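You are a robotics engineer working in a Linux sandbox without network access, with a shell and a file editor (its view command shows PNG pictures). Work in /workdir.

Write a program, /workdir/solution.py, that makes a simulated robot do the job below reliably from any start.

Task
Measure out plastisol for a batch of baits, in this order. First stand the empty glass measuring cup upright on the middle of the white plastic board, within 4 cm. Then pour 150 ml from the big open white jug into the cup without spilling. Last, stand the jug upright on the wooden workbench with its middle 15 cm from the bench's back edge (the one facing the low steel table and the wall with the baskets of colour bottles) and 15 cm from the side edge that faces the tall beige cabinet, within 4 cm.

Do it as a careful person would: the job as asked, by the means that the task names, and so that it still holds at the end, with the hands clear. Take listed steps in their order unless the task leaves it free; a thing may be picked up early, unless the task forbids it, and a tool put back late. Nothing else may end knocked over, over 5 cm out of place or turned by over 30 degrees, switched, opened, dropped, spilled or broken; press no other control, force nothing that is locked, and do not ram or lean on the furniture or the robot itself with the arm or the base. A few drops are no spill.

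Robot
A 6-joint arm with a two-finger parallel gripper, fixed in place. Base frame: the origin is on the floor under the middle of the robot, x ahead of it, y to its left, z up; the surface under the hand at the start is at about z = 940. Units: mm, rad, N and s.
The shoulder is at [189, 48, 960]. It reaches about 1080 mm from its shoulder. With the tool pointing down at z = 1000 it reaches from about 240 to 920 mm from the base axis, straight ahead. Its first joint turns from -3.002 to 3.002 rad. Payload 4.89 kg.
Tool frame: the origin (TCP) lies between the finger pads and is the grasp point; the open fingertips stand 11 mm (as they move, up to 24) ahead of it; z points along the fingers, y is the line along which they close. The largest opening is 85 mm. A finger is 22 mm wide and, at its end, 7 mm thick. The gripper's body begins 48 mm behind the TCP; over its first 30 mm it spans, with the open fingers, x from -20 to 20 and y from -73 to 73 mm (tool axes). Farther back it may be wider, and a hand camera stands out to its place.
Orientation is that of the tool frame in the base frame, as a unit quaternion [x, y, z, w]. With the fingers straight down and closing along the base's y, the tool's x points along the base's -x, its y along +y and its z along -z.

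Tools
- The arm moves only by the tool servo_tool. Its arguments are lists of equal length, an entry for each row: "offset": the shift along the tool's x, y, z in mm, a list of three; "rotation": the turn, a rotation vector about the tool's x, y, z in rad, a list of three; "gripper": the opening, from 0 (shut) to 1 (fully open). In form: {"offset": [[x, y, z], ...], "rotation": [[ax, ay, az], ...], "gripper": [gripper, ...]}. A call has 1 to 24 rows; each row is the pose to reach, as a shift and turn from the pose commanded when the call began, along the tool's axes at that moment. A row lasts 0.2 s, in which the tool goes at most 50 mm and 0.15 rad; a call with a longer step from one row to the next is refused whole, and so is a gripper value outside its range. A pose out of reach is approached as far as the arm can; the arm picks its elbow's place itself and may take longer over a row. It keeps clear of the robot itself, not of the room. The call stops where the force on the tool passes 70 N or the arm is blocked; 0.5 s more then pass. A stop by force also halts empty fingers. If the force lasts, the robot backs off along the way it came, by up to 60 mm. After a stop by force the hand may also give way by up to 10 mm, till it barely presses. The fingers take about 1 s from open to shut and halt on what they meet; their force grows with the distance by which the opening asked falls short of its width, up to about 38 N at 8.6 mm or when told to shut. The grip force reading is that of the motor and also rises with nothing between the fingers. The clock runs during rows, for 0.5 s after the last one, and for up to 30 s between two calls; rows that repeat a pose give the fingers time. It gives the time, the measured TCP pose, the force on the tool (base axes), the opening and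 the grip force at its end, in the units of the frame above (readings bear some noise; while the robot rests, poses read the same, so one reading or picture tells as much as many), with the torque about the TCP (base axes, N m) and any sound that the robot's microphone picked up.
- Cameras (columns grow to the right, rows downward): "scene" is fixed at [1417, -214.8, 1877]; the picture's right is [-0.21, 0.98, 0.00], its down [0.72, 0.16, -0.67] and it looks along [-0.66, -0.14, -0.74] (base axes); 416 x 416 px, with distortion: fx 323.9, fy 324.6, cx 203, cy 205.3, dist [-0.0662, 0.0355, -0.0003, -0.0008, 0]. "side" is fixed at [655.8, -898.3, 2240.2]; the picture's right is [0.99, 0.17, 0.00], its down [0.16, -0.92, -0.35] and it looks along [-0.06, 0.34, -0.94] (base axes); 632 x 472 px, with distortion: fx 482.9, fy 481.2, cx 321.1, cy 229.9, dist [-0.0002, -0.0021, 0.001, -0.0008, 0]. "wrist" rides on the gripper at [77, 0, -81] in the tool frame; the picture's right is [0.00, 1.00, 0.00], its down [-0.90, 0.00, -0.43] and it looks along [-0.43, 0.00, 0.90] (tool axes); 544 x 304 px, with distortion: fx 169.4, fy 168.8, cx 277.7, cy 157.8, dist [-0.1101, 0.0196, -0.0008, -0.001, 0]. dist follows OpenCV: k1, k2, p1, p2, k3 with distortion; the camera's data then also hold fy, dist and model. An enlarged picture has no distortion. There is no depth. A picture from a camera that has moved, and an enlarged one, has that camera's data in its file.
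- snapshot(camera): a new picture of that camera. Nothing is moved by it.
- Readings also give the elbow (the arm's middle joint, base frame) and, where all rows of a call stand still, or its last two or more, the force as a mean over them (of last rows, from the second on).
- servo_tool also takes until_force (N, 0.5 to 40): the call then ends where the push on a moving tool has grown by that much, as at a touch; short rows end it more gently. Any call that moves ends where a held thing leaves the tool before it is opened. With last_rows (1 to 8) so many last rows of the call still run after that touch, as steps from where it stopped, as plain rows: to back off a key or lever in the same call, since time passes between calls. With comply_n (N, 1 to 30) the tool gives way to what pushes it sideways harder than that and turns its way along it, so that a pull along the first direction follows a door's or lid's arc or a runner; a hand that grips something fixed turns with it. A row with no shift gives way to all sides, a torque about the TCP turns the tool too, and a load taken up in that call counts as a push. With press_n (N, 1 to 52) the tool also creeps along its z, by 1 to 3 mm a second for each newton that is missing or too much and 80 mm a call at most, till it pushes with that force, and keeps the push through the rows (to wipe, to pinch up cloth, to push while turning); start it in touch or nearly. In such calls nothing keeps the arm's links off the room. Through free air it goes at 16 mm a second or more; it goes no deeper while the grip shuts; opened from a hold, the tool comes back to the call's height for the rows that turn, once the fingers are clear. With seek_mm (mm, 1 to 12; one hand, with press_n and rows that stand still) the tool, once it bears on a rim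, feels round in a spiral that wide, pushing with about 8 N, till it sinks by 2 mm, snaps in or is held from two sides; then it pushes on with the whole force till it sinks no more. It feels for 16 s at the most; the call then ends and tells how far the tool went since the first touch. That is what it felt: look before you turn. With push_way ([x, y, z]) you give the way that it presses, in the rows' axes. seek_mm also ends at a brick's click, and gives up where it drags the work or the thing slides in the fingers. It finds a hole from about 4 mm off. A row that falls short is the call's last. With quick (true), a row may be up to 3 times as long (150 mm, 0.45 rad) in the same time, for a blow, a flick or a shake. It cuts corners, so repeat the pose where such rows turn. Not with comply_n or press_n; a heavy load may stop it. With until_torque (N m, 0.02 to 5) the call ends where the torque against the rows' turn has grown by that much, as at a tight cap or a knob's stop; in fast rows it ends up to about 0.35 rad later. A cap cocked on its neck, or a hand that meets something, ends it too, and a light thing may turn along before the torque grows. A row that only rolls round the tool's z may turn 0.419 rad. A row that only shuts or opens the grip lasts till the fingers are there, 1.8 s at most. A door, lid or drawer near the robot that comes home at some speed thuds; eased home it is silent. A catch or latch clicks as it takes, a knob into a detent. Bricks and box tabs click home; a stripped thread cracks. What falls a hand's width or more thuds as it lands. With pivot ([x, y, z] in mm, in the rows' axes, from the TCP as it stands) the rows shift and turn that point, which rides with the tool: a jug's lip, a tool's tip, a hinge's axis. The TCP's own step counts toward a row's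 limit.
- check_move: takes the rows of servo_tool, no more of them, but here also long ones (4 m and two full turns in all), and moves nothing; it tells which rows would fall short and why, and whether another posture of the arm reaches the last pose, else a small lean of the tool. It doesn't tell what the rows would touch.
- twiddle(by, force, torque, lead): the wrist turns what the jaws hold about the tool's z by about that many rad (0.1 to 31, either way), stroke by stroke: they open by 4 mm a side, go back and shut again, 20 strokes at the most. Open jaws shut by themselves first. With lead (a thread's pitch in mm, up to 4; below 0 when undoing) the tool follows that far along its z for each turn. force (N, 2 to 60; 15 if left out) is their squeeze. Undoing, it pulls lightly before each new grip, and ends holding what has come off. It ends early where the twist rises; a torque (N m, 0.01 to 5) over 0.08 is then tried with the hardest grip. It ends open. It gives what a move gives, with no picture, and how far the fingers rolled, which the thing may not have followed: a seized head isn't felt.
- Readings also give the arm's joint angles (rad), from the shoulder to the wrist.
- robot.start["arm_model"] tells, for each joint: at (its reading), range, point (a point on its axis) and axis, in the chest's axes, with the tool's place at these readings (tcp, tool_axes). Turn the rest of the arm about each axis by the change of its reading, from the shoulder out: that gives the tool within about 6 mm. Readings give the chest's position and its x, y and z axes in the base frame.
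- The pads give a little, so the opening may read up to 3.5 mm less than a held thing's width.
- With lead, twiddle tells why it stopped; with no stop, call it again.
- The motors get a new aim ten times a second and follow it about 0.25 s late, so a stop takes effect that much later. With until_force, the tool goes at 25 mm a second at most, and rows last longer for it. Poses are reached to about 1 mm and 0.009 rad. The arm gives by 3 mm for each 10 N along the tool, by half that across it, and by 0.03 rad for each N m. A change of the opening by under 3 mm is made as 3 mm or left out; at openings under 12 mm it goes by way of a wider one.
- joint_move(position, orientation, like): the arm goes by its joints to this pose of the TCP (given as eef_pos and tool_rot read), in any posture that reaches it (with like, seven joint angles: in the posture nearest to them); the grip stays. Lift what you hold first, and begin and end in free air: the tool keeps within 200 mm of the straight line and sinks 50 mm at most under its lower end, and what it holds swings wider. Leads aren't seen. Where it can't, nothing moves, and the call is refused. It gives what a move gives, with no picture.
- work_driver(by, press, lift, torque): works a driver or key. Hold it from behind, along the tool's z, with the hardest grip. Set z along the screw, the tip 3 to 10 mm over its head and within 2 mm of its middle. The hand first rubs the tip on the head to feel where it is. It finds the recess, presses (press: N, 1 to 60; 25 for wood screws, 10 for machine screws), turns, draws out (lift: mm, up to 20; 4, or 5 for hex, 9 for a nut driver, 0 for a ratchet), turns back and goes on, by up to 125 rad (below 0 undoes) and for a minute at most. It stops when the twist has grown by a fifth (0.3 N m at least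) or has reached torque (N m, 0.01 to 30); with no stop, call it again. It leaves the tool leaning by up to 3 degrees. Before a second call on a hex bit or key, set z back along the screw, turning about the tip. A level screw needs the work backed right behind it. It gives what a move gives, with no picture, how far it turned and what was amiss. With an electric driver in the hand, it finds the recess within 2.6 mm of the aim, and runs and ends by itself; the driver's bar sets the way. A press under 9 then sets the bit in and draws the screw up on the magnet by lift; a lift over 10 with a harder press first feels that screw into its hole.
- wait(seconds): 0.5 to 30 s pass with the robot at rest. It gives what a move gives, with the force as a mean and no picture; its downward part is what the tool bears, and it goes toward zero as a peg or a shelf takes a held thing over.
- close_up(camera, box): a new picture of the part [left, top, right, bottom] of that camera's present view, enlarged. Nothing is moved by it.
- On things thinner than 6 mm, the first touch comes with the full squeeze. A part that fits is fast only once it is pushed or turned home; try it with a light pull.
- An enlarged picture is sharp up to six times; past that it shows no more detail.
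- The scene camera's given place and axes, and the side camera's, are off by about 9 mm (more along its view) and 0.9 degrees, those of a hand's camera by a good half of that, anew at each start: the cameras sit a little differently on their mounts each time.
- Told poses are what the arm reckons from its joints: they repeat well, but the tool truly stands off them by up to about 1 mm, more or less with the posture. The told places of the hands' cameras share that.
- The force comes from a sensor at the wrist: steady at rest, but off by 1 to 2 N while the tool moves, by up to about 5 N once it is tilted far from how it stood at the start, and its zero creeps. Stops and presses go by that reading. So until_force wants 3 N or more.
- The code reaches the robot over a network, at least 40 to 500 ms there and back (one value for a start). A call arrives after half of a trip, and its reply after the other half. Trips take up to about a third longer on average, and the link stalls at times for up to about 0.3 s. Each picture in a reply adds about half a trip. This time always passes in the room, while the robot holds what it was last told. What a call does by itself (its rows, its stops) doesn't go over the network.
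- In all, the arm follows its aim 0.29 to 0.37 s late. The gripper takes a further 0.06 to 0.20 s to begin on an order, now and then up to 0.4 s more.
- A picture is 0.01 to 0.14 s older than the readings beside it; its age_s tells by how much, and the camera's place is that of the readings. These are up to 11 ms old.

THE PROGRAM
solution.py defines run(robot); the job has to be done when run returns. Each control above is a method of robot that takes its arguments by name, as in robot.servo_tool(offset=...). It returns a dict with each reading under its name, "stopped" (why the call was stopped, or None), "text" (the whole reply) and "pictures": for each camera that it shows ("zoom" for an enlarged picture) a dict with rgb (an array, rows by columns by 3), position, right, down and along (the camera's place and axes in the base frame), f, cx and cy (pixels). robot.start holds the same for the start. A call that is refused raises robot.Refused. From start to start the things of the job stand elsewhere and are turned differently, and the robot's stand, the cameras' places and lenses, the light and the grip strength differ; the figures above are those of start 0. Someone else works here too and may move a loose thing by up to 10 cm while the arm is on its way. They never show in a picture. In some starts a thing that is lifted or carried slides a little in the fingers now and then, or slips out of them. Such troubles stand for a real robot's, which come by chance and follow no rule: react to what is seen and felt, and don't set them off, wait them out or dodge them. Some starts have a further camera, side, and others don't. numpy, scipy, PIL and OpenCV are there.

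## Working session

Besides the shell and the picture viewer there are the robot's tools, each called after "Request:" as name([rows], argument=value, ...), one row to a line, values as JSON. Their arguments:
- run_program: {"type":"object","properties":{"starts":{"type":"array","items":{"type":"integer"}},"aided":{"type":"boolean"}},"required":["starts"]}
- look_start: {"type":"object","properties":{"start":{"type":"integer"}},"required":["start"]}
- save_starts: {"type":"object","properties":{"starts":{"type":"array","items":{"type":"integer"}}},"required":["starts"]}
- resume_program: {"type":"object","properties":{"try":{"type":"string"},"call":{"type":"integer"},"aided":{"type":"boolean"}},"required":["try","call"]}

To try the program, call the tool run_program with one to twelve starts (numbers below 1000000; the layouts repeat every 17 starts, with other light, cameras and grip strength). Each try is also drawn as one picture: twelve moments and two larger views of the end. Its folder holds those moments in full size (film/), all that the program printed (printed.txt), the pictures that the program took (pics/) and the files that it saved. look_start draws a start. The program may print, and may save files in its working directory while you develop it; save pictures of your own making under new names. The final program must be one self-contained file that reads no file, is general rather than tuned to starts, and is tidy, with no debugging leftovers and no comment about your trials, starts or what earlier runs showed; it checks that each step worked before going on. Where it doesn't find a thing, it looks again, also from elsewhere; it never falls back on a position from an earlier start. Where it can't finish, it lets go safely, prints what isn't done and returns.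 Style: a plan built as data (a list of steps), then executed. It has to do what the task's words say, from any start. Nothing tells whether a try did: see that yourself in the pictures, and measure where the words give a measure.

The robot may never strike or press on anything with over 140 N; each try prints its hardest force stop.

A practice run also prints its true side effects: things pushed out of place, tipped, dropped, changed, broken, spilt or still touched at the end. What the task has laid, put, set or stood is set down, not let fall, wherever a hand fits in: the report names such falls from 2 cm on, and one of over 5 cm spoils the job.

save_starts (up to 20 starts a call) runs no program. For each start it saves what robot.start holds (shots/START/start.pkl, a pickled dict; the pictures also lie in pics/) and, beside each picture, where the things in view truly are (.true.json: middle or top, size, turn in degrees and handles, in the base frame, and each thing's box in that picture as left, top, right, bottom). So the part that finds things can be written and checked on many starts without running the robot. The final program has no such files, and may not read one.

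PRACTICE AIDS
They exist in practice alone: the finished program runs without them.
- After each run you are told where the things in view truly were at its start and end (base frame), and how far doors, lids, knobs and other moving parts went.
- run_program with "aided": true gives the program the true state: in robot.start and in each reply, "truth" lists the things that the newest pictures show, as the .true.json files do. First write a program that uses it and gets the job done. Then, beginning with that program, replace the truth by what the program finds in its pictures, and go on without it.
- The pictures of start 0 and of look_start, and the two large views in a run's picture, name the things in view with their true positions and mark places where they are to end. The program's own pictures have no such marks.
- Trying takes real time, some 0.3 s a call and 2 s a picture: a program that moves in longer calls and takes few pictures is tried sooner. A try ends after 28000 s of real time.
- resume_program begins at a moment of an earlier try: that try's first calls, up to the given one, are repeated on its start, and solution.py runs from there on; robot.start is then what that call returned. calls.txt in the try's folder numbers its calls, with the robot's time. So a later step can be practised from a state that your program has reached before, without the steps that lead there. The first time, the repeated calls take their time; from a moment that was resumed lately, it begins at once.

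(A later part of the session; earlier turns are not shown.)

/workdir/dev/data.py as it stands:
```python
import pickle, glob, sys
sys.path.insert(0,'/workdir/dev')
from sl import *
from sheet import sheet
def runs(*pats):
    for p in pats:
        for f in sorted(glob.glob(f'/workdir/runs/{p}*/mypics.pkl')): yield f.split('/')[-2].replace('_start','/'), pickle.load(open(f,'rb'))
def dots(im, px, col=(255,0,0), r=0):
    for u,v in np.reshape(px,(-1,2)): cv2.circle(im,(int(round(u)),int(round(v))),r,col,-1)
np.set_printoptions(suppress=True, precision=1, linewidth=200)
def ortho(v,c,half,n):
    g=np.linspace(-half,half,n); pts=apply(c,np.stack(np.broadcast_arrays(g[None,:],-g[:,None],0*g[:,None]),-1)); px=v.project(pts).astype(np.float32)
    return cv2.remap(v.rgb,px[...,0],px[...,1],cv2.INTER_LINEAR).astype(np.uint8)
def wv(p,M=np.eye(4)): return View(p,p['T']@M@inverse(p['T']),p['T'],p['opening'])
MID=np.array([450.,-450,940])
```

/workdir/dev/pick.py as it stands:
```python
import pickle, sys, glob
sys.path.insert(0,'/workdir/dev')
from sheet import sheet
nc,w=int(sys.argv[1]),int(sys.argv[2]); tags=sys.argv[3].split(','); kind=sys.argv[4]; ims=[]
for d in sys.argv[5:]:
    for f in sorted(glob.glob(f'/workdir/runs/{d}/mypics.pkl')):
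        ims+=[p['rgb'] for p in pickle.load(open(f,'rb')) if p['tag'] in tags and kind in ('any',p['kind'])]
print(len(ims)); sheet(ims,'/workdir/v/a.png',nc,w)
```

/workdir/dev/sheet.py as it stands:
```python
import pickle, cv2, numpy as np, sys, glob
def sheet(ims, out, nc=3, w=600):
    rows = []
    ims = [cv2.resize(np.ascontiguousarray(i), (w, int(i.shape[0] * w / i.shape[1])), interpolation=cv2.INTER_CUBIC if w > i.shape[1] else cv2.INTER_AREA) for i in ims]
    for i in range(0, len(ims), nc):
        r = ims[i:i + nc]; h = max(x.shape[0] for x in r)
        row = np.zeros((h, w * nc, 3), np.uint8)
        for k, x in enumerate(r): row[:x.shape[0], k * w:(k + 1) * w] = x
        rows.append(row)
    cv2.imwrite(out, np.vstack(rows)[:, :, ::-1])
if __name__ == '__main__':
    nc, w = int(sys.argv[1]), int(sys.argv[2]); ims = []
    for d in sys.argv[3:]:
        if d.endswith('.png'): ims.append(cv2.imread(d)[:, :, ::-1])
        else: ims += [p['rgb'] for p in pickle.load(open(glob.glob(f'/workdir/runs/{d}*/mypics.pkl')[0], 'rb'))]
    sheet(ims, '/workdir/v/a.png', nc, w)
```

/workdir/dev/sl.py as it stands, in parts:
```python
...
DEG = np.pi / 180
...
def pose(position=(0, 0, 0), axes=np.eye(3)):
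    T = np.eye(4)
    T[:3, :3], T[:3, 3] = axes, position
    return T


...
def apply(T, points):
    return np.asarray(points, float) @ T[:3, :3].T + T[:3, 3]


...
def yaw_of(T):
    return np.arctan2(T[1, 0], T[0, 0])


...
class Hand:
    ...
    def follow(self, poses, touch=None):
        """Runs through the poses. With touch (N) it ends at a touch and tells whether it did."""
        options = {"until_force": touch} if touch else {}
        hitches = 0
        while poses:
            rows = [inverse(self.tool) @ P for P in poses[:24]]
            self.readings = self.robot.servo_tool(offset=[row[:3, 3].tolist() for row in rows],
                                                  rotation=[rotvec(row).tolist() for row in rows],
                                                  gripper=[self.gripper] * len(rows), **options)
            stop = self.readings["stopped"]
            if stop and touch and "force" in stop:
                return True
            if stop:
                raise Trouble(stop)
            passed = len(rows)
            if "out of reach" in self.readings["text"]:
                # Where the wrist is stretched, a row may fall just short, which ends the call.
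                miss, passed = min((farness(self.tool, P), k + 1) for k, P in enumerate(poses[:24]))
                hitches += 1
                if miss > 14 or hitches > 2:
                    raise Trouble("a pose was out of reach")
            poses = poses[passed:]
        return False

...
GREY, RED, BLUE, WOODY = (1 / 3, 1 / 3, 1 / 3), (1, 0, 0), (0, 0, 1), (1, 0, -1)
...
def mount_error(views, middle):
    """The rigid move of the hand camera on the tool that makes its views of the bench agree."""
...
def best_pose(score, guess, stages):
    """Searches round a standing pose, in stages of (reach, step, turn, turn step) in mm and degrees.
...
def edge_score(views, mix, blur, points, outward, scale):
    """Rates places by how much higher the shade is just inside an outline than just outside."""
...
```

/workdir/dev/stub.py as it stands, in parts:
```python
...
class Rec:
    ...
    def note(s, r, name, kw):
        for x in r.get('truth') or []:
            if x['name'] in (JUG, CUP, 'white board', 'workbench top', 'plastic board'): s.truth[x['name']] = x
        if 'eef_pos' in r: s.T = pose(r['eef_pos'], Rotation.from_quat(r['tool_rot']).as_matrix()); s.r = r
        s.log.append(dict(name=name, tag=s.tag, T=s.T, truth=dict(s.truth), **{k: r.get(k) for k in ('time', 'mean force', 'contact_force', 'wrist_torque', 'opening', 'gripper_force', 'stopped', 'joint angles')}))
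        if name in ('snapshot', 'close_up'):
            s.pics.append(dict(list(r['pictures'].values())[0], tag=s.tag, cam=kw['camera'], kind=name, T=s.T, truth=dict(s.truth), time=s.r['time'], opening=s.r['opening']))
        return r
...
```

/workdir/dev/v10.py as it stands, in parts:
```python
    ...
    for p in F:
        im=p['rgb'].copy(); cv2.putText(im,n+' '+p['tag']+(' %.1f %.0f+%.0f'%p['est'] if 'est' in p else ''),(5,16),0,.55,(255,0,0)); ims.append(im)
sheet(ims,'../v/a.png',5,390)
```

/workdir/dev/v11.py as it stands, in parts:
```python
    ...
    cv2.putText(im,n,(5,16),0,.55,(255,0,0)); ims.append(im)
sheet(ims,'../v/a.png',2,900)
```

Request:
run_program(starts=[133,105,122,128,141,158,170,190,189,196,21,31], aided=true)

```text
start 133: the program ran to its end; ended at 273 s after 169 calls; force stops 0; side effects: none; picture: runs/051_start133/film.png
truly, at the start (base frame, mm): measuring cup middle [270.0, -500.0, 998.0], turned 0.0 degrees; white board top [680.0, -372.0, 950.0], turned 0.0 degrees; plastisol jug middle [261.0, -323.0, 1084.0], turned -10.0 degrees; workbench top top [670.0, -630.0, 940.0], turned 0.0 degrees; black stonefly middle [289.0, -706.0, 947.0], turned 50.0 degrees
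truly, at the end (base frame, mm): measuring cup middle [673.0, -365.0, 1009.0], turned -27.0 degrees; white board top [680.0, -372.0, 950.0], turned 0.0 degrees; plastisol jug middle [331.0, -402.0, 1084.0], turned -150.0 degrees; workbench top top [670.0, -630.0, 940.0], turned 0.0 degrees; plastic board middle [680.0, -372.0, 945.0], turned 0.0 degrees
 [cup e[-1.  0.] 1 t22] w6.0 W6.3 [cup e[ 1. -3.] 0 t65] afar 2.6 [jug e[ 2. -3.] -0 t71] w37.5 W5.6 [jug e[0. 1.] 0 t113] w16.8 W5.3 (sag 1,6 r78/2,15) (sag 0,-9 r90/2,15) (sag 0,-9 r87/2,15) afar 2.3 d0.00 
POUR az 215/18 cam -28 el 58 cupyaw -27 trip 0.45 grip 32 t159 |102 0 0 0 |103 0 0 0 |104 0 0 0 |105 0 0 0 |106 0 0 0 |108 4 26+7(g24/0.6) |109 33+8(g24/0.7) 24+0(g24/0.7) 24+0(g24/0.7) |110 24+0(g24/0.7) 24+0(g24/0.7) 24+0(g24/0.7) |111 24+0(g24/0.7) 24+0(g24/0.7) 24+0(g24/0.6) |112 24+0(g24/0.7) 24+0(g24/0.7) 24+0(g24/0.7) |113 24+0(g24/0.7) 24+0(g24/0.7) 24+0(g24/0.7) |114 24+0(g80/0.4) 154+25(g152/0.4) stop184 END 170+0(g24/0.1) (sag 0,-9 r87/2,15) (sag 1,-3 r89/2,16) [jug e[-0. -3.] -1 t263] [cup e[ 1. -3.] 0 t266] Done: about 170 ml poured; the cup stands 1 mm and the jug 2 mm from their places.
t270 bench [ 182. -254.] board [ 683. -372.]

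start 105: the program ran to its end; ended at 187 s after 151 calls; force stops 0; side effects: none; picture: runs/051_start105/film.png
truly, at the start (base frame, mm): measuring cup middle [370.0, -550.0, 998.0], turned 0.0 degrees; white board top [780.0, -422.0, 950.0], turned 0.0 degrees; plastisol jug middle [394.0, -376.0, 1084.0], turned 7.0 degrees; workbench top top [770.0, -680.0, 940.0], turned 0.0 degrees
truly, at the end (base frame, mm): measuring cup middle [782.0, -414.0, 1009.0], turned -92.0 degrees; white board top [780.0, -422.0, 950.0], turned 0.0 degrees; plastisol jug middle [420.0, -457.0, 1084.0], turned -165.0 degrees; workbench top top [770.0, -680.0, 940.0], turned 0.0 degrees
 [cup e[-1. -1.] 2 t17] w5.9 W5.6 [cup e[-1. -2.] 0 t52] afar 2.3 [jug e[-1. -1.] 0 t55] w37.5 W5.5 [jug e[-1.  2.] -0 t84] w16.8 W6.4 (sag 1,3 r86/2,15) (sag 1,6 r90/2,15) (sag 8,6 r59/8,16) afar 2.3 d0.09 
POUR az 110/-18 cam 11 el 64 cupyaw -92 trip 0.10 grip 22 t120 |101 0 0 0 |102 0 0 0 |103 0 0 0 |104 0 0 0 |105 0 0 0 |106 0 0 0 |107 1 9 44+12(g43/0.7) |109 69+18(g71/0.1) 89+13(g89/0.2) |110 103+16(g101/0.3) 121+12(g123/0.2) 138+9(g143/0.1) 144+9(g143/0.1) stop150 END 149+0(g141/0.1) (sag 8,3 r59/9,17) (sag 5,36 r72/19,18) [jug e[-2. -1.] -0 t180] [cup e[-2. -2.] 1 t182] Done: about 149 ml poured; the cup stands 5 mm and the jug 13 mm from their places.
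t185 bench [ 280. -306.] board [ 777. -423.]

start 122: the program ran to its end; ended at 275 s after 183 calls; force stops 0; side effects: none; picture: runs/051_start122/film.png
truly, at the start (base frame, mm): measuring cup middle [370.0, -550.0, 998.0], turned 0.0 degrees; white board top [780.0, -422.0, 950.0], turned 0.0 degrees; plastisol jug middle [394.0, -376.0, 1084.0], turned 7.0 degrees; workbench top top [770.0, -680.0, 940.0], turned 0.0 degrees
truly, at the end (base frame, mm): measuring cup middle [790.0, -420.0, 1009.0], turned -146.0 degrees; white board top [780.0, -422.0, 950.0], turned 0.0 degrees; plastisol jug middle [431.0, -452.0, 1084.0], turned -165.0 degrees; workbench top top [770.0, -680.0, 940.0], turned 0.0 degrees
 [cup e[0. 1.] 0 t19] Could not stand the cup on the middle of the board: the cup has been moved.
Could not stand the cup on the middle of the board: the cup is not where it was.
[cup e[ 0. -1.] 0 t71] w6.4 W6.1 [cup e[-2. -0.] -0 t109] afar 2.3 [jug e[-0.  1.] 0 t113] w37.6 W5.4 [jug e[1. 1.] -0 t146] w16.8 W6.8 (sag 0,-9 r89/2,15) (sag 0,-3 r90/2,14) (sag 1,-6 r87/2,14) afar 2.3 d0.00 
POUR az 165/-18 cam 77 el 64 cupyaw -146 trip 0.35 grip 36 t188 |100 0 0 0 |101 0 0 0 |102 0 0 0 |103 0 0 0 |104 0 0 0 |106 4 29+9(g28/0.2) |107 57+14(g66/0.3) 85+10(g88/0.4) |108 112+12(g136/0.3) 131+8(g48/0.3) 140+7(g48/0.2) stop150 END 137+0(g68/0.1) stop142 END 137+0(g139/1.0) dip109 stop140 END 148+0(g152/1.0) dip110 (sag 1,-6 r87/2,14) (sag 1,-6 r89/3,14) [jug e[-2. -0.] 0 t265] [cup e[-3. -1.] -1 t268] Done: about 148 ml poured; the cup stands 6 mm and the jug 2 mm from their places.
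t272 bench [ 280. -304.] board [ 779. -421.]

start 128: the program ran to its end; ended at 216 s after 141 calls; force stops 0; side effects: none; picture: runs/051_start128/film.png
truly, at the start (base frame, mm): measuring cup middle [270.0, -450.0, 998.0], turned 0.0 degrees; white board top [680.0, -322.0, 950.0], turned 0.0 degrees; plastisol jug middle [370.0, -281.0, 1084.0], turned 165.0 degrees; workbench top top [670.0, -580.0, 940.0], turned 0.0 degrees
truly, at the end (base frame, mm): measuring cup middle [685.0, -328.0, 1009.0], turned 101.0 degrees; white board top [680.0, -322.0, 950.0], turned 0.0 degrees; plastisol jug middle [333.0, -354.0, 1084.0], turned -135.0 degrees; workbench top top [670.0, -580.0, 940.0], turned 0.0 degrees; plastic board middle [680.0, -322.0, 945.0], turned 0.0 degrees
 [cup e[0. 1.] 2 t21] w6.0 W6.0 [cup e[0. 4.] 1 t61] afar 2.1 [jug e[2. 1.] 1 t65] w37.6 W6.5 [jug e[2. 1.] 0 t91] w16.8 W6.0 (sag 0,-6 r85/2,14) (sag 2,3 r91/2,15) (sag 5,9 r91/5,15) afar 2.7 d0.00 
POUR az 190/-18 cam 101 el 67 cupyaw 102 trip 0.30 grip 40 t131 |102 0 0 0 |103 0 0 0 |104 0 0 0 |105 0 0 0 |106 0 0 0 |107 16+29(g26/0.1) 107+34(g130/0.4) stop150 END 124+0(g122/0.2) stop133 END 139+0(g157/0.2) dip108 stop146 END 137+0(g132/0.0) dip109 stop148 END 141+0(g143/0.3) dip110 (sag 4,3 r90/4,15) (sag 4,0 r88/5,16) [jug e[-1. -2.] -1 t205] [cup e[ 0. -1.] 2 t209] Done: about 141 ml poured; the cup stands 5 mm and the jug 2 mm from their places.
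t214 bench [ 180. -206.] board [ 679. -321.]

start 141: the program ran to its end; ended at 215 s after 143 calls; force stops 0; side effects: none; picture: runs/051_start141/film.png
truly, at the start (base frame, mm): measuring cup middle [320.0, -550.0, 998.0], turned 0.0 degrees; white board top [730.0, -422.0, 950.0], turned 0.0 degrees; plastisol jug middle [349.0, -374.0, 1084.0], turned -93.0 degrees; workbench top top [720.0, -680.0, 940.0], turned 0.0 degrees
truly, at the end (base frame, mm): measuring cup middle [726.0, -416.0, 1009.0], turned -46.0 degrees; white board top [730.0, -422.0, 950.0], turned 0.0 degrees; plastisol jug middle [380.0, -455.0, 1084.0], turned -164.0 degrees; workbench top top [720.0, -680.0, 940.0], turned 0.0 degrees
 [cup e[-1. -1.] 0 t19] w6.0 W6.3 [cup e[-1. -3.] -0 t57] afar 2.6 [jug e[-2. -2.] 1 t61] w37.7 W5.9 [jug e[0. 1.] 1 t96] w16.8 W6.1 (sag 0,-9 r87/2,14) (sag 0,-9 r89/2,14) (sag 2,9 r58/2,15) afar 2.7 d0.02 
POUR az 110/-18 cam 6 el 64 cupyaw -46 trip 0.40 grip 33 t138 |101 0 0 0 |103 0 0 0 |104 0 0 0 |105 0 0 0 |106 0 0 0 |107 2 27+7(g38/0.2) |108 72+18(g66/0.1) 92+10(g101/0.1) |109 113+14(g136/0.1) 141+10(g145/0.0) stop152 END 139+0(g129/0.4) (sag 2,9 r60/2,16) (sag 4,-3 r88/6,16) [jug e[-2. -1.] -1 t206] [cup e[-1. -3.] 1 t209] Done: about 139 ml poured; the cup stands 7 mm and the jug 3 mm from their places.
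t212 bench [ 229. -306.] board [ 727. -422.]

start 158: the program ran to its end; ended at 182 s after 150 calls; force stops 0; side effects: none; picture: runs/051_start158/film.png
truly, at the start (base frame, mm): measuring cup middle [320.0, -550.0, 998.0], turned 0.0 degrees; white board top [730.0, -422.0, 950.0], turned 0.0 degrees; plastisol jug middle [349.0, -374.0, 1084.0], turned -93.0 degrees; workbench top top [720.0, -680.0, 940.0], turned 0.0 degrees
truly, at the end (base frame, mm): measuring cup middle [730.0, -412.0, 1009.0], turned -55.0 degrees; white board top [730.0, -422.0, 950.0], turned 0.0 degrees; plastisol jug middle [384.0, -450.0, 1084.0], turned -165.0 degrees; workbench top top [720.0, -680.0, 940.0], turned 0.0 degrees
 [cup e[-0.  1.] 1 t17] w6.5 W5.3 [cup e[ 0. -3.] 0 t51] afar 2.4 [jug e[-0. -2.] 0 t54] w37.5 W4.9 [jug e[1. 2.] 0 t86] w16.7 W5.2 (sag 0,-6 r88/2,13) (sag 1,0 r90/2,14) (sag 1,0 r86/2,14) afar 1.9 d0.00 
POUR az 215/18 cam -25 el 61 cupyaw -55 trip 0.10 grip 21 t121 |102 0 0 0 |103 0 0 0 |104 0 0 0 |105 0 0 0 |106 0 0 0 |108 0 10+0(g25/0.5) 38+8(g25/0.2) |109 43+12(g25/0.0) 74+13(g74/0.5) |110 88+16(g85/0.5) 107+12(g108/0.3) |111 123+17(g123/0.4) 129+16(g129/0.5) 133+15(g133/0.7) 137+13(g138/0.7) stop150 END 148+0(g25/0.3) (sag 2,6 r88/2,14) (sag 2,3 r90/2,14) [jug e[-2. -1.] 1 t174] [cup e[-0. -2.] 0 t176] Done: about 148 ml poured; the cup stands 8 mm and the jug 3 mm from their places.
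t179 bench [ 230. -306.] board [ 729. -421.]

start 170: the program ran to its end; ended at 239 s after 206 calls; force stops 0; side effects: none; picture: runs/051_start170/film.png
truly, at the start (base frame, mm): measuring cup middle [270.0, -500.0, 998.0], turned 0.0 degrees; white board top [680.0, -372.0, 950.0], turned 0.0 degrees; plastisol jug middle [261.0, -314.0, 1084.0], turned 4.0 degrees; workbench top top [670.0, -630.0, 940.0], turned 0.0 degrees
truly, at the end (base frame, mm): measuring cup middle [671.0, -370.0, 1009.0], turned 10.0 degrees; white board top [680.0, -372.0, 950.0], turned 0.0 degrees; plastisol jug middle [331.0, -405.0, 1084.0], turned -150.0 degrees; workbench top top [670.0, -630.0, 940.0], turned 0.0 degrees; plastic board middle [680.0, -372.0, 945.0], turned 0.0 degrees
 [cup e[-0.  0.] 0 t18] w5.9 W6.2 [cup e[2. 3.] 0 t52] afar 2.0 [jug e[3. 2.] -0 t55] w37.5 Could not bring the jug over the cup: stopped in row 4: the held thing left the tool; the commanded pose is now the measured one.
[jug e[ 3. -1.] 0 t84] w37.5 W6.4 [jug e[1. 3.] 0 t116] w16.7 W7.4 (sag 1,9 r82/2,14) (sag 5,3 r90/6,15) (sag 6,0 r67/7,16) afar 1.9 d0.11 
POUR az 115/-18 cam 9 el 62 cupyaw 10 trip 0.10 grip 21 t153 |99 0 0 0 |100 0 0 0 |101 0 0 0 |102 0 0 0 |103 0 0 0 |104 0 1 3 |105 2 2 2 |106 0 0 0 |108 0 0 0 |109 0 0 0 |110 0 0 0 |111 0 9 84+19(g84/0.5) 105+14(g106/0.3) 118+9(g118/0.6) |112 128+13(g125/0.5) 131+11(g126/0.2) 133+10(g130/0.3) 136+9(g133/0.3) 138+8(g135/0.1) 139+7(g138/0.2) 140+7(g139/0.3) 142+6(g141/0.2) 144+5(g143/0.2) 145+5(g143/0.3) 146+5(g146/0.4) stop150 END 151+0(g160/0.2) (sag 7,9 r61/8,16) (sag 7,3 r87/8,17) [jug e[ 0. -1.] -0 t232] [cup e[ 2. -1.] 0 t234] Done: about 151 ml poured; the cup stands 5 mm and the jug 2 mm from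 their places.
t236 bench [ 180. -256.] board [ 680. -373.]

start 190: the program ran to its end; ended at 209 s after 162 calls; force stops 0; side effects: none; picture: runs/051_start190/film.png
truly, at the start (base frame, mm): measuring cup middle [370.0, -550.0, 998.0], turned 0.0 degrees; white board top [780.0, -422.0, 950.0], turned 0.0 degrees; plastisol jug middle [394.0, -376.0, 1084.0], turned 7.0 degrees; workbench top top [770.0, -680.0, 940.0], turned 0.0 degrees
truly, at the end (base frame, mm): measuring cup middle [773.0, -407.0, 1009.0], turned -91.0 degrees; white board top [780.0, -422.0, 950.0], turned 0.0 degrees; plastisol jug middle [434.0, -450.0, 1084.0], turned -166.0 degrees; workbench top top [770.0, -680.0, 940.0], turned 0.0 degrees
 [cup e[1. 0.] 1 t18] w6.3 W6.4 [cup e[-0. -2.] 0 t56] afar 2.4 [jug e[ 0. -1.] 1 t59] w37.4 W5.6 [jug e[1. 2.] 0 t91] w16.8 W6.3 (sag 1,3 r86/2,14) (sag 1,0 r90/2,14) (sag 1,0 r85/2,14) afar 2.2 d0.00 
POUR az 215/18 cam -31 el 57 cupyaw -91 trip 0.20 grip 42 t128 |101 0 0 0 |102 0 0 0 |103 0 0 0 |104 0 0 0 |105 0 0 0 |106 0 0 0 |107 0 0 0 |109 0 0 0 |110 3 34+16(g29/0.4) 45+8(g57/0.0) |111 61+14(g67/0.3) 81+10(g85/0.2) |112 98+15(g101/0.7) 124+12(g128/0.1) 144+9(g146/0.2) stop152 END 151+0(g148/0.5) (sag 5,6 r88/6,15) (sag 5,0 r90/6,15) [jug e[-1. -1.] 0 t202] [cup e[-0. -2.] 0 t204] Done: about 151 ml poured; the cup stands 6 mm and the jug 3 mm from their places.
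t207 bench [ 278. -306.] board [ 778. -421.]

start 189: the program ran to its end; ended at 195 s after 147 calls; force stops 0; side effects: none; picture: runs/051_start189/film.png
truly, at the start (base frame, mm): measuring cup middle [370.0, -500.0, 998.0], turned 0.0 degrees; white board top [780.0, -372.0, 950.0], turned 0.0 degrees; plastisol jug middle [387.0, -324.0, 1084.0], turned 7.0 degrees; workbench top top [770.0, -630.0, 940.0], turned 0.0 degrees
truly, at the end (base frame, mm): measuring cup middle [787.0, -370.0, 1009.0], turned -157.0 degrees; white board top [780.0, -372.0, 950.0], turned 0.0 degrees; plastisol jug middle [432.0, -405.0, 1084.0], turned -164.0 degrees; workbench top top [770.0, -630.0, 940.0], turned 0.0 degrees
 [cup e[-1. -1.] 1 t17] w6.5 W6.1 [cup e[-3.  0.] 0 t54] afar 2.7 [jug e[1. 2.] -1 t56] w37.5 W6.7 [jug e[-1.  1.] 0 t92] w16.8 W6.3 (sag 0,-6 r87/2,15) (sag 0,-3 r90/2,16) (sag 1,-6 r64/2,15) afar 2.4 d0.01 
POUR az 110/18 cam -158 el 55 cupyaw -157 trip 0.10 grip 35 t129 |101 0 0 0 |102 0 0 0 |103 0 0 0 |104 0 0 0 |105 0 0 0 |106 3 39+18(g40/0.2) 66+15(g64/1.6) 77+9(g75/1.7) |108 87+13(g86/1.4) 103+10(g103/1.5) |109 115+14(g115/1.3) 137+12(g136/1.3) 141+12(g142/1.5) stop150 END 151+0(g152/1.6) (sag 2,6 r63/2,15) (sag 1,-6 r89/2,16) [jug e[-2. -1.] -1 t187] [cup e[-3. -2.] -1 t190] Done: about 151 ml poured; the cup stands 14 mm and the jug 2 mm from their places.
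t192 bench [ 280. -256.] board [ 787. -372.]

start 196: the program ran to its end; ended at 222 s after 144 calls; force stops 0; side effects: none; picture: runs/051_start196/film.png
truly, at the start (base frame, mm): measuring cup middle [270.0, -450.0, 998.0], turned 0.0 degrees; white board top [680.0, -322.0, 950.0], turned 0.0 degrees; plastisol jug middle [370.0, -281.0, 1084.0], turned 165.0 degrees; workbench top top [670.0, -580.0, 940.0], turned 0.0 degrees; black stonefly middle [289.0, -656.0, 947.0], turned 50.0 degrees; brown stonefly middle [342.0, -650.0, 947.0], turned 170.0 degrees; black stonefly middle [301.0, -695.0, 947.0], turned 55.0 degrees; brown stonefly middle [384.0, -658.0, 947.0], turned 150.0 degrees
truly, at the end (base frame, mm): measuring cup middle [679.0, -316.0, 1009.0], turned -65.0 degrees; white board top [680.0, -322.0, 950.0], turned 0.0 degrees; plastisol jug middle [330.0, -353.0, 1084.0], turned -120.0 degrees; workbench top top [670.0, -580.0, 940.0], turned 0.0 degrees; plastic board middle [680.0, -322.0, 945.0], turned 0.0 degrees
 [cup e[-1.  0.] 1 t20] w5.6 W6.1 [cup e[-2.  1.] 0 t66] afar 2.7 [jug e[-1.  2.] 1 t70] w37.5 W5.7 [jug e[-1.  2.] -0 t97] w16.7 W6.1 (sag 0,-6 r84/2,14) (sag 0,-6 r89/2,14) (sag 0,-6 r88/2,14) afar 2.7 d0.00 
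POUR az 210/18 cam -61 el 34 cupyaw -65 trip 0.35 grip 31 t141 |101 0 0 0 |102 0 0 0 |104 0 0 0 |105 0 0 0 |106 0 0 0 |107 15+22(g63/0.0) 43+12(g43/1.3) |108 69+16(g75/0.7) 94+9(g95/1.1) |109 113+13(g120/0.5) 134+8(g133/1.1) 139+7(g138/1.2) 143+6(g145/1.0) stop150 END 149+0(g148/1.2) (sag 0,-9 r87/2,13) (sag 1,-3 r89/2,14) [jug e[-0. -2.] 1 t212] [cup e[ 0. -2.] 0 t214] Done: about 149 ml poured; the cup stands 8 mm and the jug 3 mm from their places.
t219 bench [ 180. -202.] board [ 680. -322.]

start 21: the program ran to its end; ended at 34 s after 28 calls; force stops 0; side effects: none; picture: runs/051_start21/film.png
truly, at the start (base frame, mm): measuring cup middle [370.0, -500.0, 998.0], turned 0.0 degrees; white board top [780.0, -372.0, 950.0], turned 0.0 degrees; plastisol jug middle [364.0, -325.0, 1084.0], turned -77.0 degrees; workbench top top [770.0, -630.0, 940.0], turned 0.0 degrees
truly, at the end (base frame, mm): measuring cup middle [370.0, -500.0, 998.0], turned 0.0 degrees; white board top [780.0, -372.0, 950.0], turned 0.0 degrees; plastisol jug middle [364.0, -325.0, 1084.0], turned -77.0 degrees; workbench top top [770.0, -630.0, 940.0], turned 0.0 degrees
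 Could not find the bench, the board, the cup and the jug: the jug is not to be seen.
Could not find the bench, the board, the cup and the jug: the arm finds no free way.
Could not find the bench, the board, the cup and the jug: the arm finds no free way.
Could not find the bench, the board, the cup and the jug: the arm finds no free way.
Could not find the bench, the board, the cup and the jug: the arm finds no free way.
Could not find the bench, the board, the cup and the jug: the arm finds no free way.
Not done: find the bench, the board, the cup and the jug; stand the cup on the middle of the board; check where the cup stands; bring the jug over the cup; pour 150 ml into the cup; stand the jug 15 cm from the bench's back and side edges; check both places and take the hand away.
t34 bench [ 640. -252.] board [ 781. -372.]
Traceback (most recent call last):
  File "solution.py", line 1631, in run
    R.tag = 'end'; job.eyes.close_up('scene', apply(job.cup, 50 * Z), 108); R.pics[-1].update(cup=job.cup); read_marks(job); R.pics[-1].update(cup=job.cup)
                                              ~~~~~^^^^^^^^^^^^^^^^^
  File "solution.py", line 68, in apply
    return np.asarray(points, float) @ T[:3, :3].T + T[:3, 3]
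                                       ~^^^^^^^^
TypeError: 'NoneType' object is not subscriptable

start 31: the program ran to its end; ended at 221 s after 159 calls; force stops 0; side effects: none; picture: runs/051_start31/film.png
truly, at the start (base frame, mm): measuring cup middle [270.0, -500.0, 998.0], turned 0.0 degrees; white board top [680.0, -372.0, 950.0], turned 0.0 degrees; plastisol jug middle [261.0, -323.0, 1084.0], turned -10.0 degrees; workbench top top [670.0, -630.0, 940.0], turned 0.0 degrees; brown stonefly middle [342.0, -700.0, 947.0], turned 170.0 degrees
truly, at the end (base frame, mm): measuring cup middle [661.0, -367.0, 1009.0], turned 11.0 degrees; white board top [680.0, -372.0, 950.0], turned 0.0 degrees; plastisol jug middle [329.0, -405.0, 1084.0], turned -150.0 degrees; workbench top top [670.0, -630.0, 940.0], turned 0.0 degrees; plastic board middle [680.0, -372.0, 945.0], turned 0.0 degrees
 [cup e[-1. -1.] 2 t20] Could not stand the cup on the middle of the board: the cup has been moved.
[cup e[4. 1.] 0 t41] w6.9 W5.5 [cup e[ 2. -2.] -0 t70] afar 2.3 [jug e[ 3. -3.] -0 t74] w37.5 W5.3 [jug e[1. 2.] -0 t111] w16.8 W5.1 (sag 2,12 r79/2,14) (sag 1,-3 r90/2,14) (sag 2,-3 r70/3,15) afar 2.1 d0.00 
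POUR az 110/-18 cam 7 el 59 cupyaw 11 trip 0.20 grip 26 t151 |102 0 0 0 |103 0 0 0 |104 0 0 0 |105 0 0 0 |106 0 0 0 |108 4 31+12(g34/0.6) |109 62+19(g63/0.5) 86+13(g85/0.8) |110 106+17(g106/0.5) 130+12(g130/0.4) 135+11(g135/0.4) 137+10(g138/0.5) 141+9(g142/0.3) stop150 END 148+0(g145/0.6) (sag 2,-3 r67/3,14) (sag 7,3 r85/8,18) [jug e[ 0. -4.] -0 t213] [cup e[ 2. -2.] -0 t215] Done: about 148 ml poured; the cup stands 11 mm and the jug 5 mm from their places.
t218 bench [ 179. -256.] board [ 681. -375.]
```

```bash
cd /workdir/dev && python3 - <<'EOF'
from data import *
for r in ('051_start133','041_start42'):
    L=pickle.load(open(f'../runs/{r}/log.pkl','rb'))
    print(r,' '.join('|' if l['name']=='servo_tool' else '%.2f'%l['mean force'][2] for l in L if l['tag'] in('pour',) and l['name'] in('wait','servo_tool')))
ims=[]
for n,P in runs('051*start133','041*start42'):
    F=[p for p in P if p['tag'] in ('pour','back')]; k=[i for i,p in enumerate(F) if p['est'][1]>0][0]
    for i in np.linspace(k,len(F)-1,7).round().astype(int):
        p=F[i]; im=p['rgb'].copy(); cv2.putText(im,n+' %.1f %.0f+%.0f'%p['est'],(5,16),0,.55,(255,0,0)); ims.append(im)
sheet(ims,'../v/a.png',7,280)
EOF
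cp ../v/a.png ../v/b.png; python3 pick.py 6 330 marks any '051*'
```

```text
051_start133 -6.38 -6.39 | -6.23 -6.25 | -6.81 -6.81 | -6.64 -6.63 | -5.90 -5.92 | -6.27 | -6.59 -6.57 | -5.49 -5.52 | -6.05 -6.02 | -5.20 -5.24 | -6.09 -6.11 | -4.65
041_start42 -9.67 -9.70 | -10.00 -10.00 | -9.76 -9.77 | -9.77 -9.81 | -10.01 -9.96 | -9.88 -9.84 | -9.76 -9.72 | -9.86 -9.88 | -9.96 -9.98 | -10.31 -10.32 | -10.10 -10.12 | -9.39
0Traceback (most recent call last):
  File "/workdir/dev/pick.py", line 8, in <module>
    print(len(ims)); sheet(ims,'/workdir/v/a.png',nc,w)
                     ~~~~~^^^^^^^^^^^^^^^^^^^^^^^^^^^^^
  File "/workdir/dev/sheet.py", line 10, in sheet
    cv2.imwrite(out, np.vstack(rows)[:, :, ::-1])
                     ~~~~~~~~~^^^^^^
    return _nx.concatenate(arrs, 0, dtype=dtype, casting=casting)
           ~~~~~~~~~~~~~~~^^^^^^^^^^^^^^^^^^^^^^^^^^^^^^^^^^^^^^^
ValueError: need at least one array to concatenate
```

View /workdir/v/b.png

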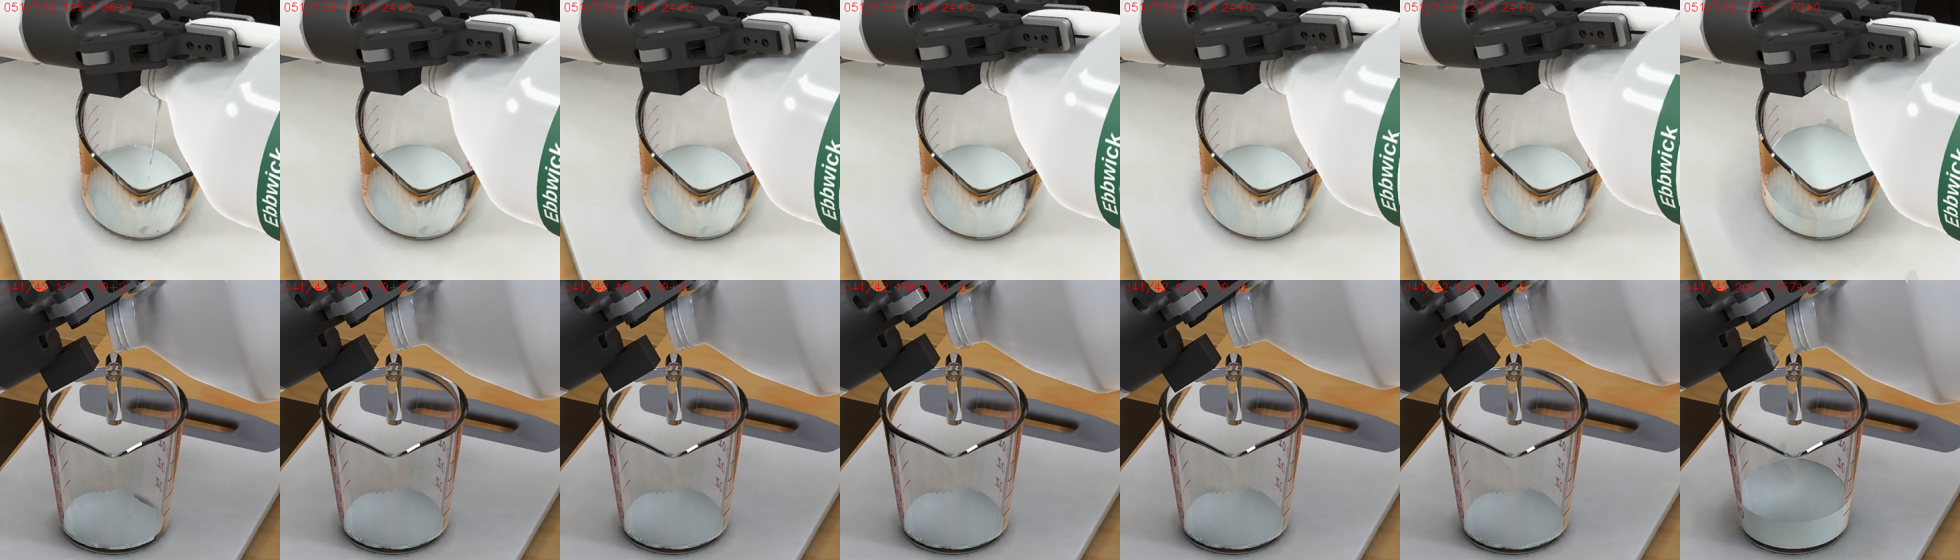

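View /workdir/v/a.png

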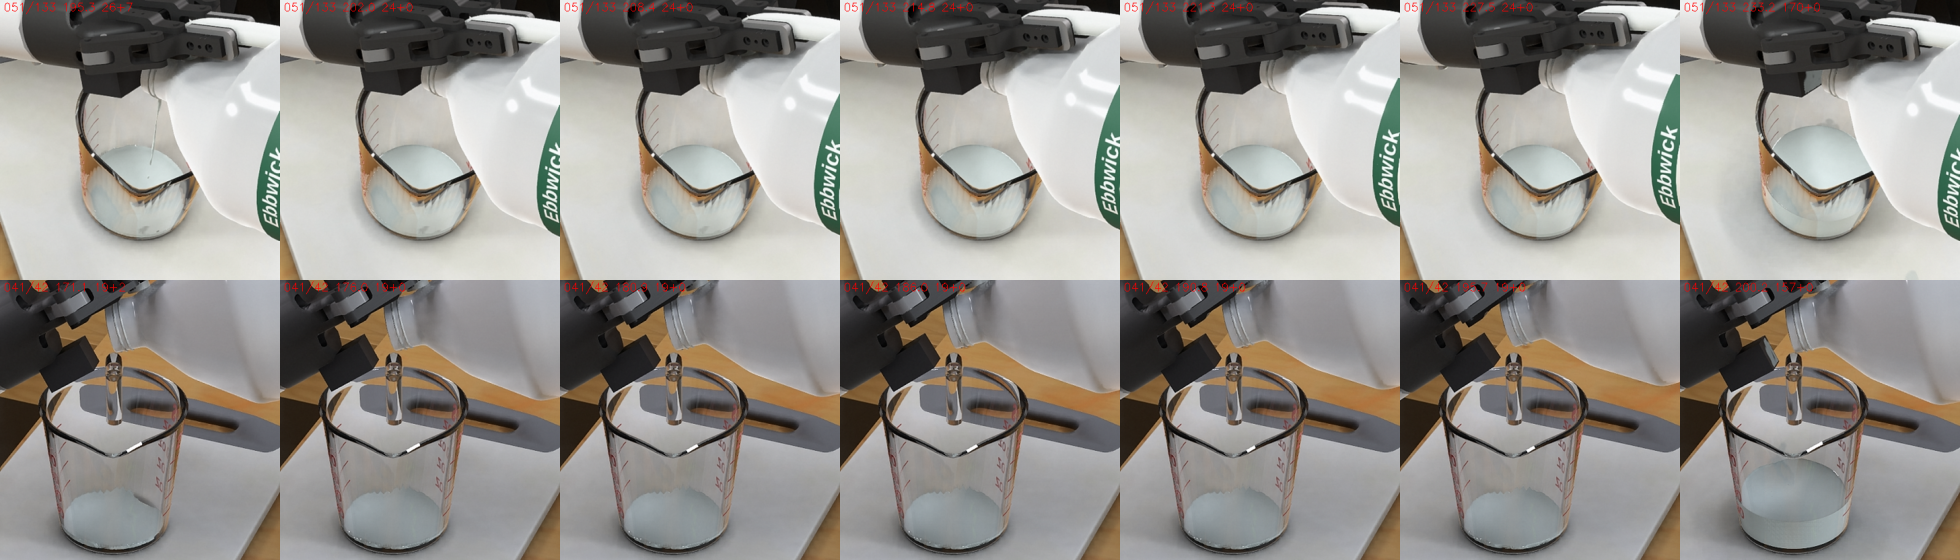

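```bash
cd /workdir/dev && python3 pick.py 6 330 end any '051*' '041*start42'
```

```text
12
```

View /workdir/v/a.png

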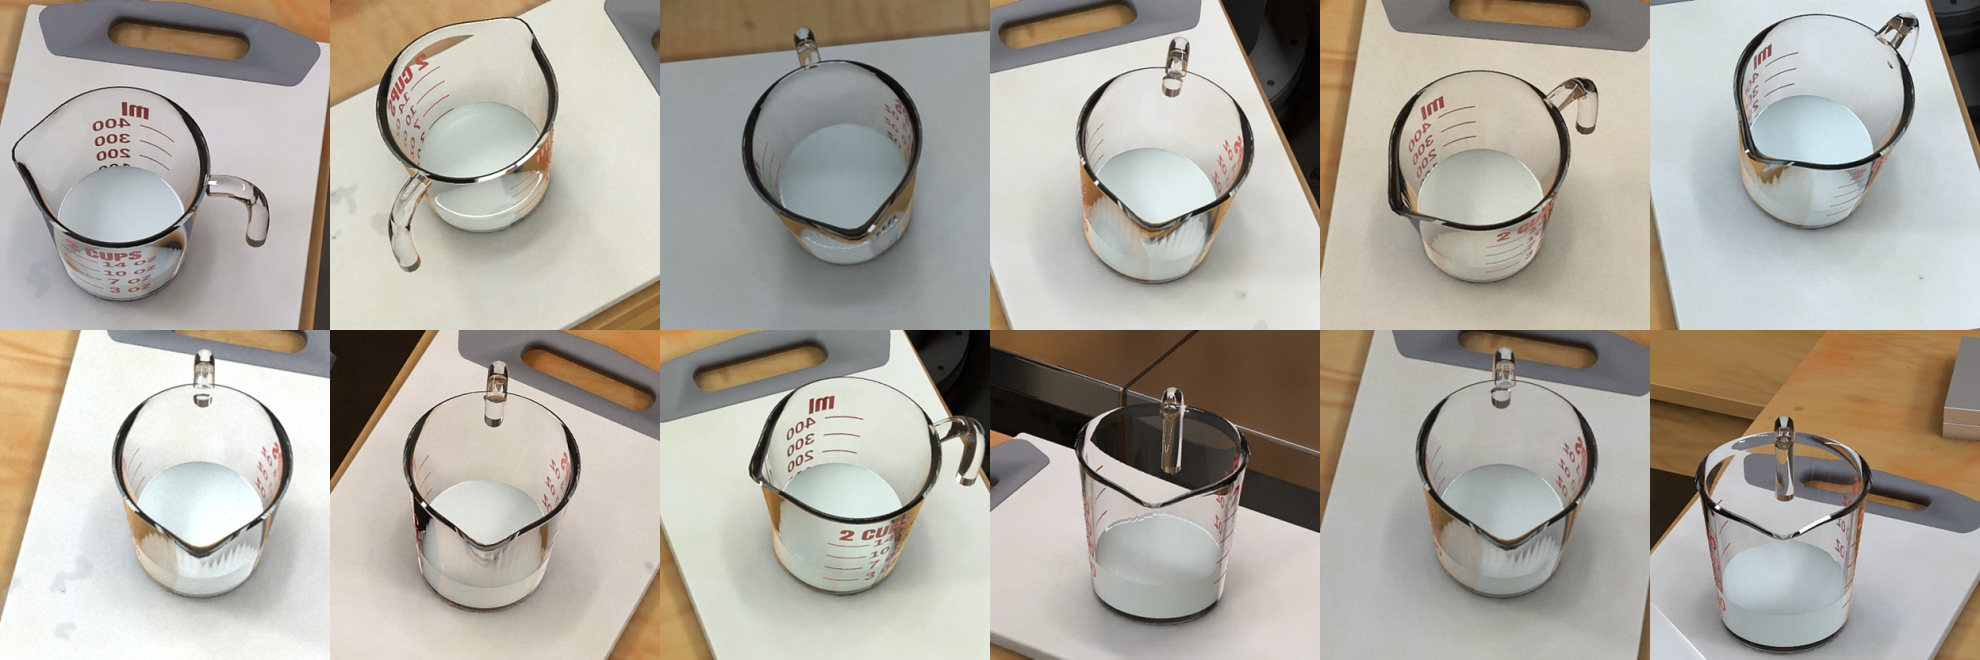

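```bash
cd /workdir/dev && cat > b1.py <<'EOF'
from data import *
import os
S=[]
for f in sorted(glob.glob('../runs/0[345]*/mypics.pkl')):
    n=f.split('/')[-2]
    if int(n[:3])<38: continue
    P=[p for p in pickle.load(open(f,'rb')) if p['tag']=='survey' and p['kind']=='snapshot' and p['cam']=='wrist'][:3]
    if len(P)==3 and 'workbench top' in P[-1]['truth']:
        V=[wv(p) for p in P]; M=mount_error(V,MID); S.append((n,P,M))
pickle.dump(S,open('surveys.pkl','wb')); print(len(S))
n,P,M=[s for s in S if s[0]=='051_start21'][0]
sheet([p['rgb'] for p in P]+[ortho(wv(p,M),pose(MID),600,600) for p in P],'../v/a.png',3,560)
print(P[-1]['truth']['workbench top'])
EOF
python3 b1.py; cat surv.py | head -30; ls *.pkl
```

```text
46
{'name': 'workbench top', 'top': [770.0, -630.0, 940.0], 'size': [940.0, 700.0], 'yaw': 0.0}
from lib import *; import json,glob
def truth(s):
    t={}
    for f in glob.glob(f'/workdir/shots/{s}/pics/*.true.json'):
        for x in json.load(open(f))['things']: t[x['name']]=x
    return t
def ok(p,R,flip=1):
    q=ik(p,R,flip)
    return q is not None and (q>LO+.05).all() and (q<HI-.05).all() and q[2]>.3 and .3<abs(q[4])<2.84 and clearance(q)>0
def grasp(al,cam):
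    al=np.radians(al); z=np.array([np.cos(al),0,-np.sin(al)]); x=np.array([np.sin(al),0,np.cos(al)])*cam
    return np.array([-58,0,248.]),frame(z,x)
if __name__=='__main__':
  for s in range(17):
    t=truth(s); T=t['plastisol jug']; Rj=turn(Z,np.radians(T['yaw'])); J=np.r_[T['centre'][:2],940]
    o=''
    for cam in (1,-1):
        for al in range(0,111,10):
            g,G=grasp(al,cam); p=J+Rj@g;R=Rj@G
            o+='#' if ok(p,R) and ok(p-45*R[:,2],R) and ok(p+30*Z,R) else '.'
        o+=' '
    print(s,T['yaw'],o)
  for B in ([680,-322],[780,-422]):
    for cam in (1,-1):
      for al in (30,45,60,75,90):
        o=''
        for az in range(-180,180,10):
            good=True
            for th in (90,105,120):
                Rj=turn(Z,np.radians(az))@turn([0,1,0],np.radians(th)); J=np.r_[B,1090]-Rj@[19,0,288]
lim.pkl
lim2.pkl
mm.pkl
surveys.pkl
```

View /workdir/v/a.png

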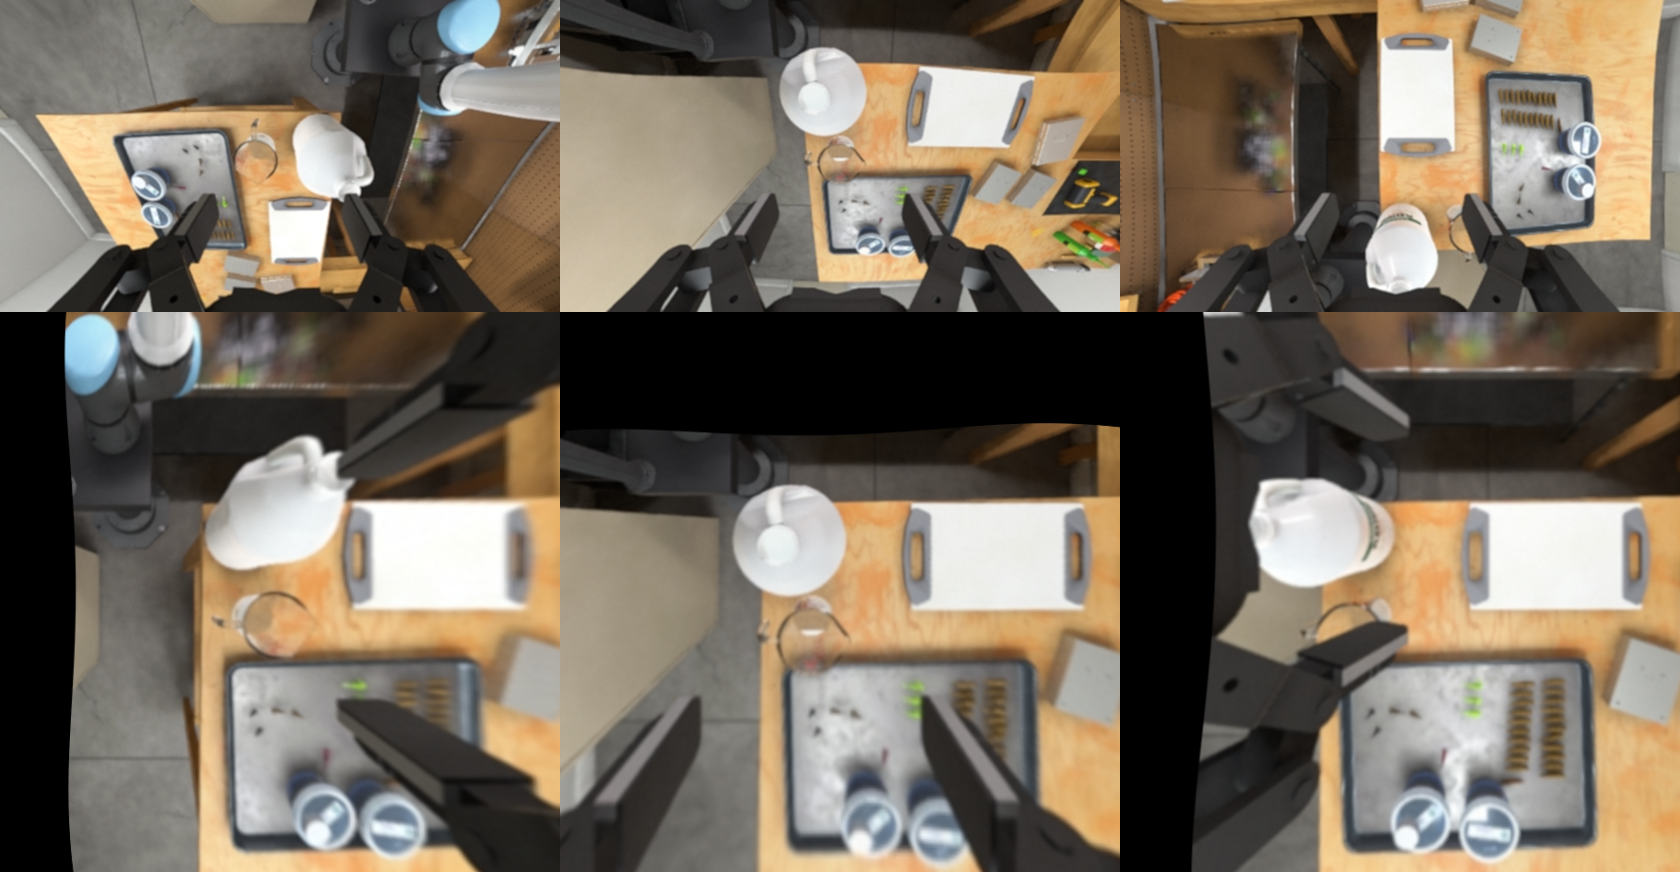

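```bash
cd /workdir/dev && cat > b2.py <<'EOF'
from data import *
S=pickle.load(open('surveys.pkl','rb'))
along = np.arange(10, 640, 20)[:, None]
out={}
for n,P,M in S:
    V=[wv(p,M) for p in P]; t=np.array(P[-1]['truth']['workbench top']['top'])+[-490,380,0]
    b,r=best_pose(edge_score(V,RED,1.5,along*X,10*Y,0.9),pose(MID),[(400,12,8,4),(12,4,3,1)])
    s=np.arange(-800,300,4); spots=apply(b,s[:,None,None]*X); x=spots[:,0,0]; ok=(x>-50)&(x<850)
    out.setdefault('back',[]).append((r,np.interp(t[0],x,spots[:,0,1])-t[1],yaw_of(b)/DEG))
    for name,mix,sc in (('red',RED,.9),('woody',WOODY,.5),('both',np.add(RED,WOODY),1.2)):
        f=edge_score(V,mix,1.5,-along*Y,-10*X,sc)(spots,yaw_of(b)); near=abs(x-t[0])<25
        out.setdefault(name,[]).append((f[near].max(),f[near].max()/f[ok&~near].max(),x[np.argmax(f*near)]-t[0],x[np.argmax(f*(ok&~near))]-t[0]))
for k,v in out.items(): v=np.array(v); print(k,np.round(v.min(0),2).tolist(),np.round(np.median(v,0),2).tolist(),np.round(v.max(0),2).tolist())
EOF
python3 b2.py
```

```text
back [0.53, -11.91, 0.0] [0.63, -9.04, 1.0] [0.74, 0.0, 1.0]
red [0.27, 1.21, -9.98, 62.01] [0.35, 1.71, -2.0, 66.02] [0.45, 2.58, 2.0, 76.0]
woody [0.19, 1.03, -21.97, -26.0] [0.36, 2.64, -5.98, 197.99] [0.48, 7.04, 0.0, 475.96]
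both [0.29, 1.54, -9.98, -25.97] [0.38, 2.33, -3.98, 66.02] [0.5, 4.1, 0.0, 76.0]
```

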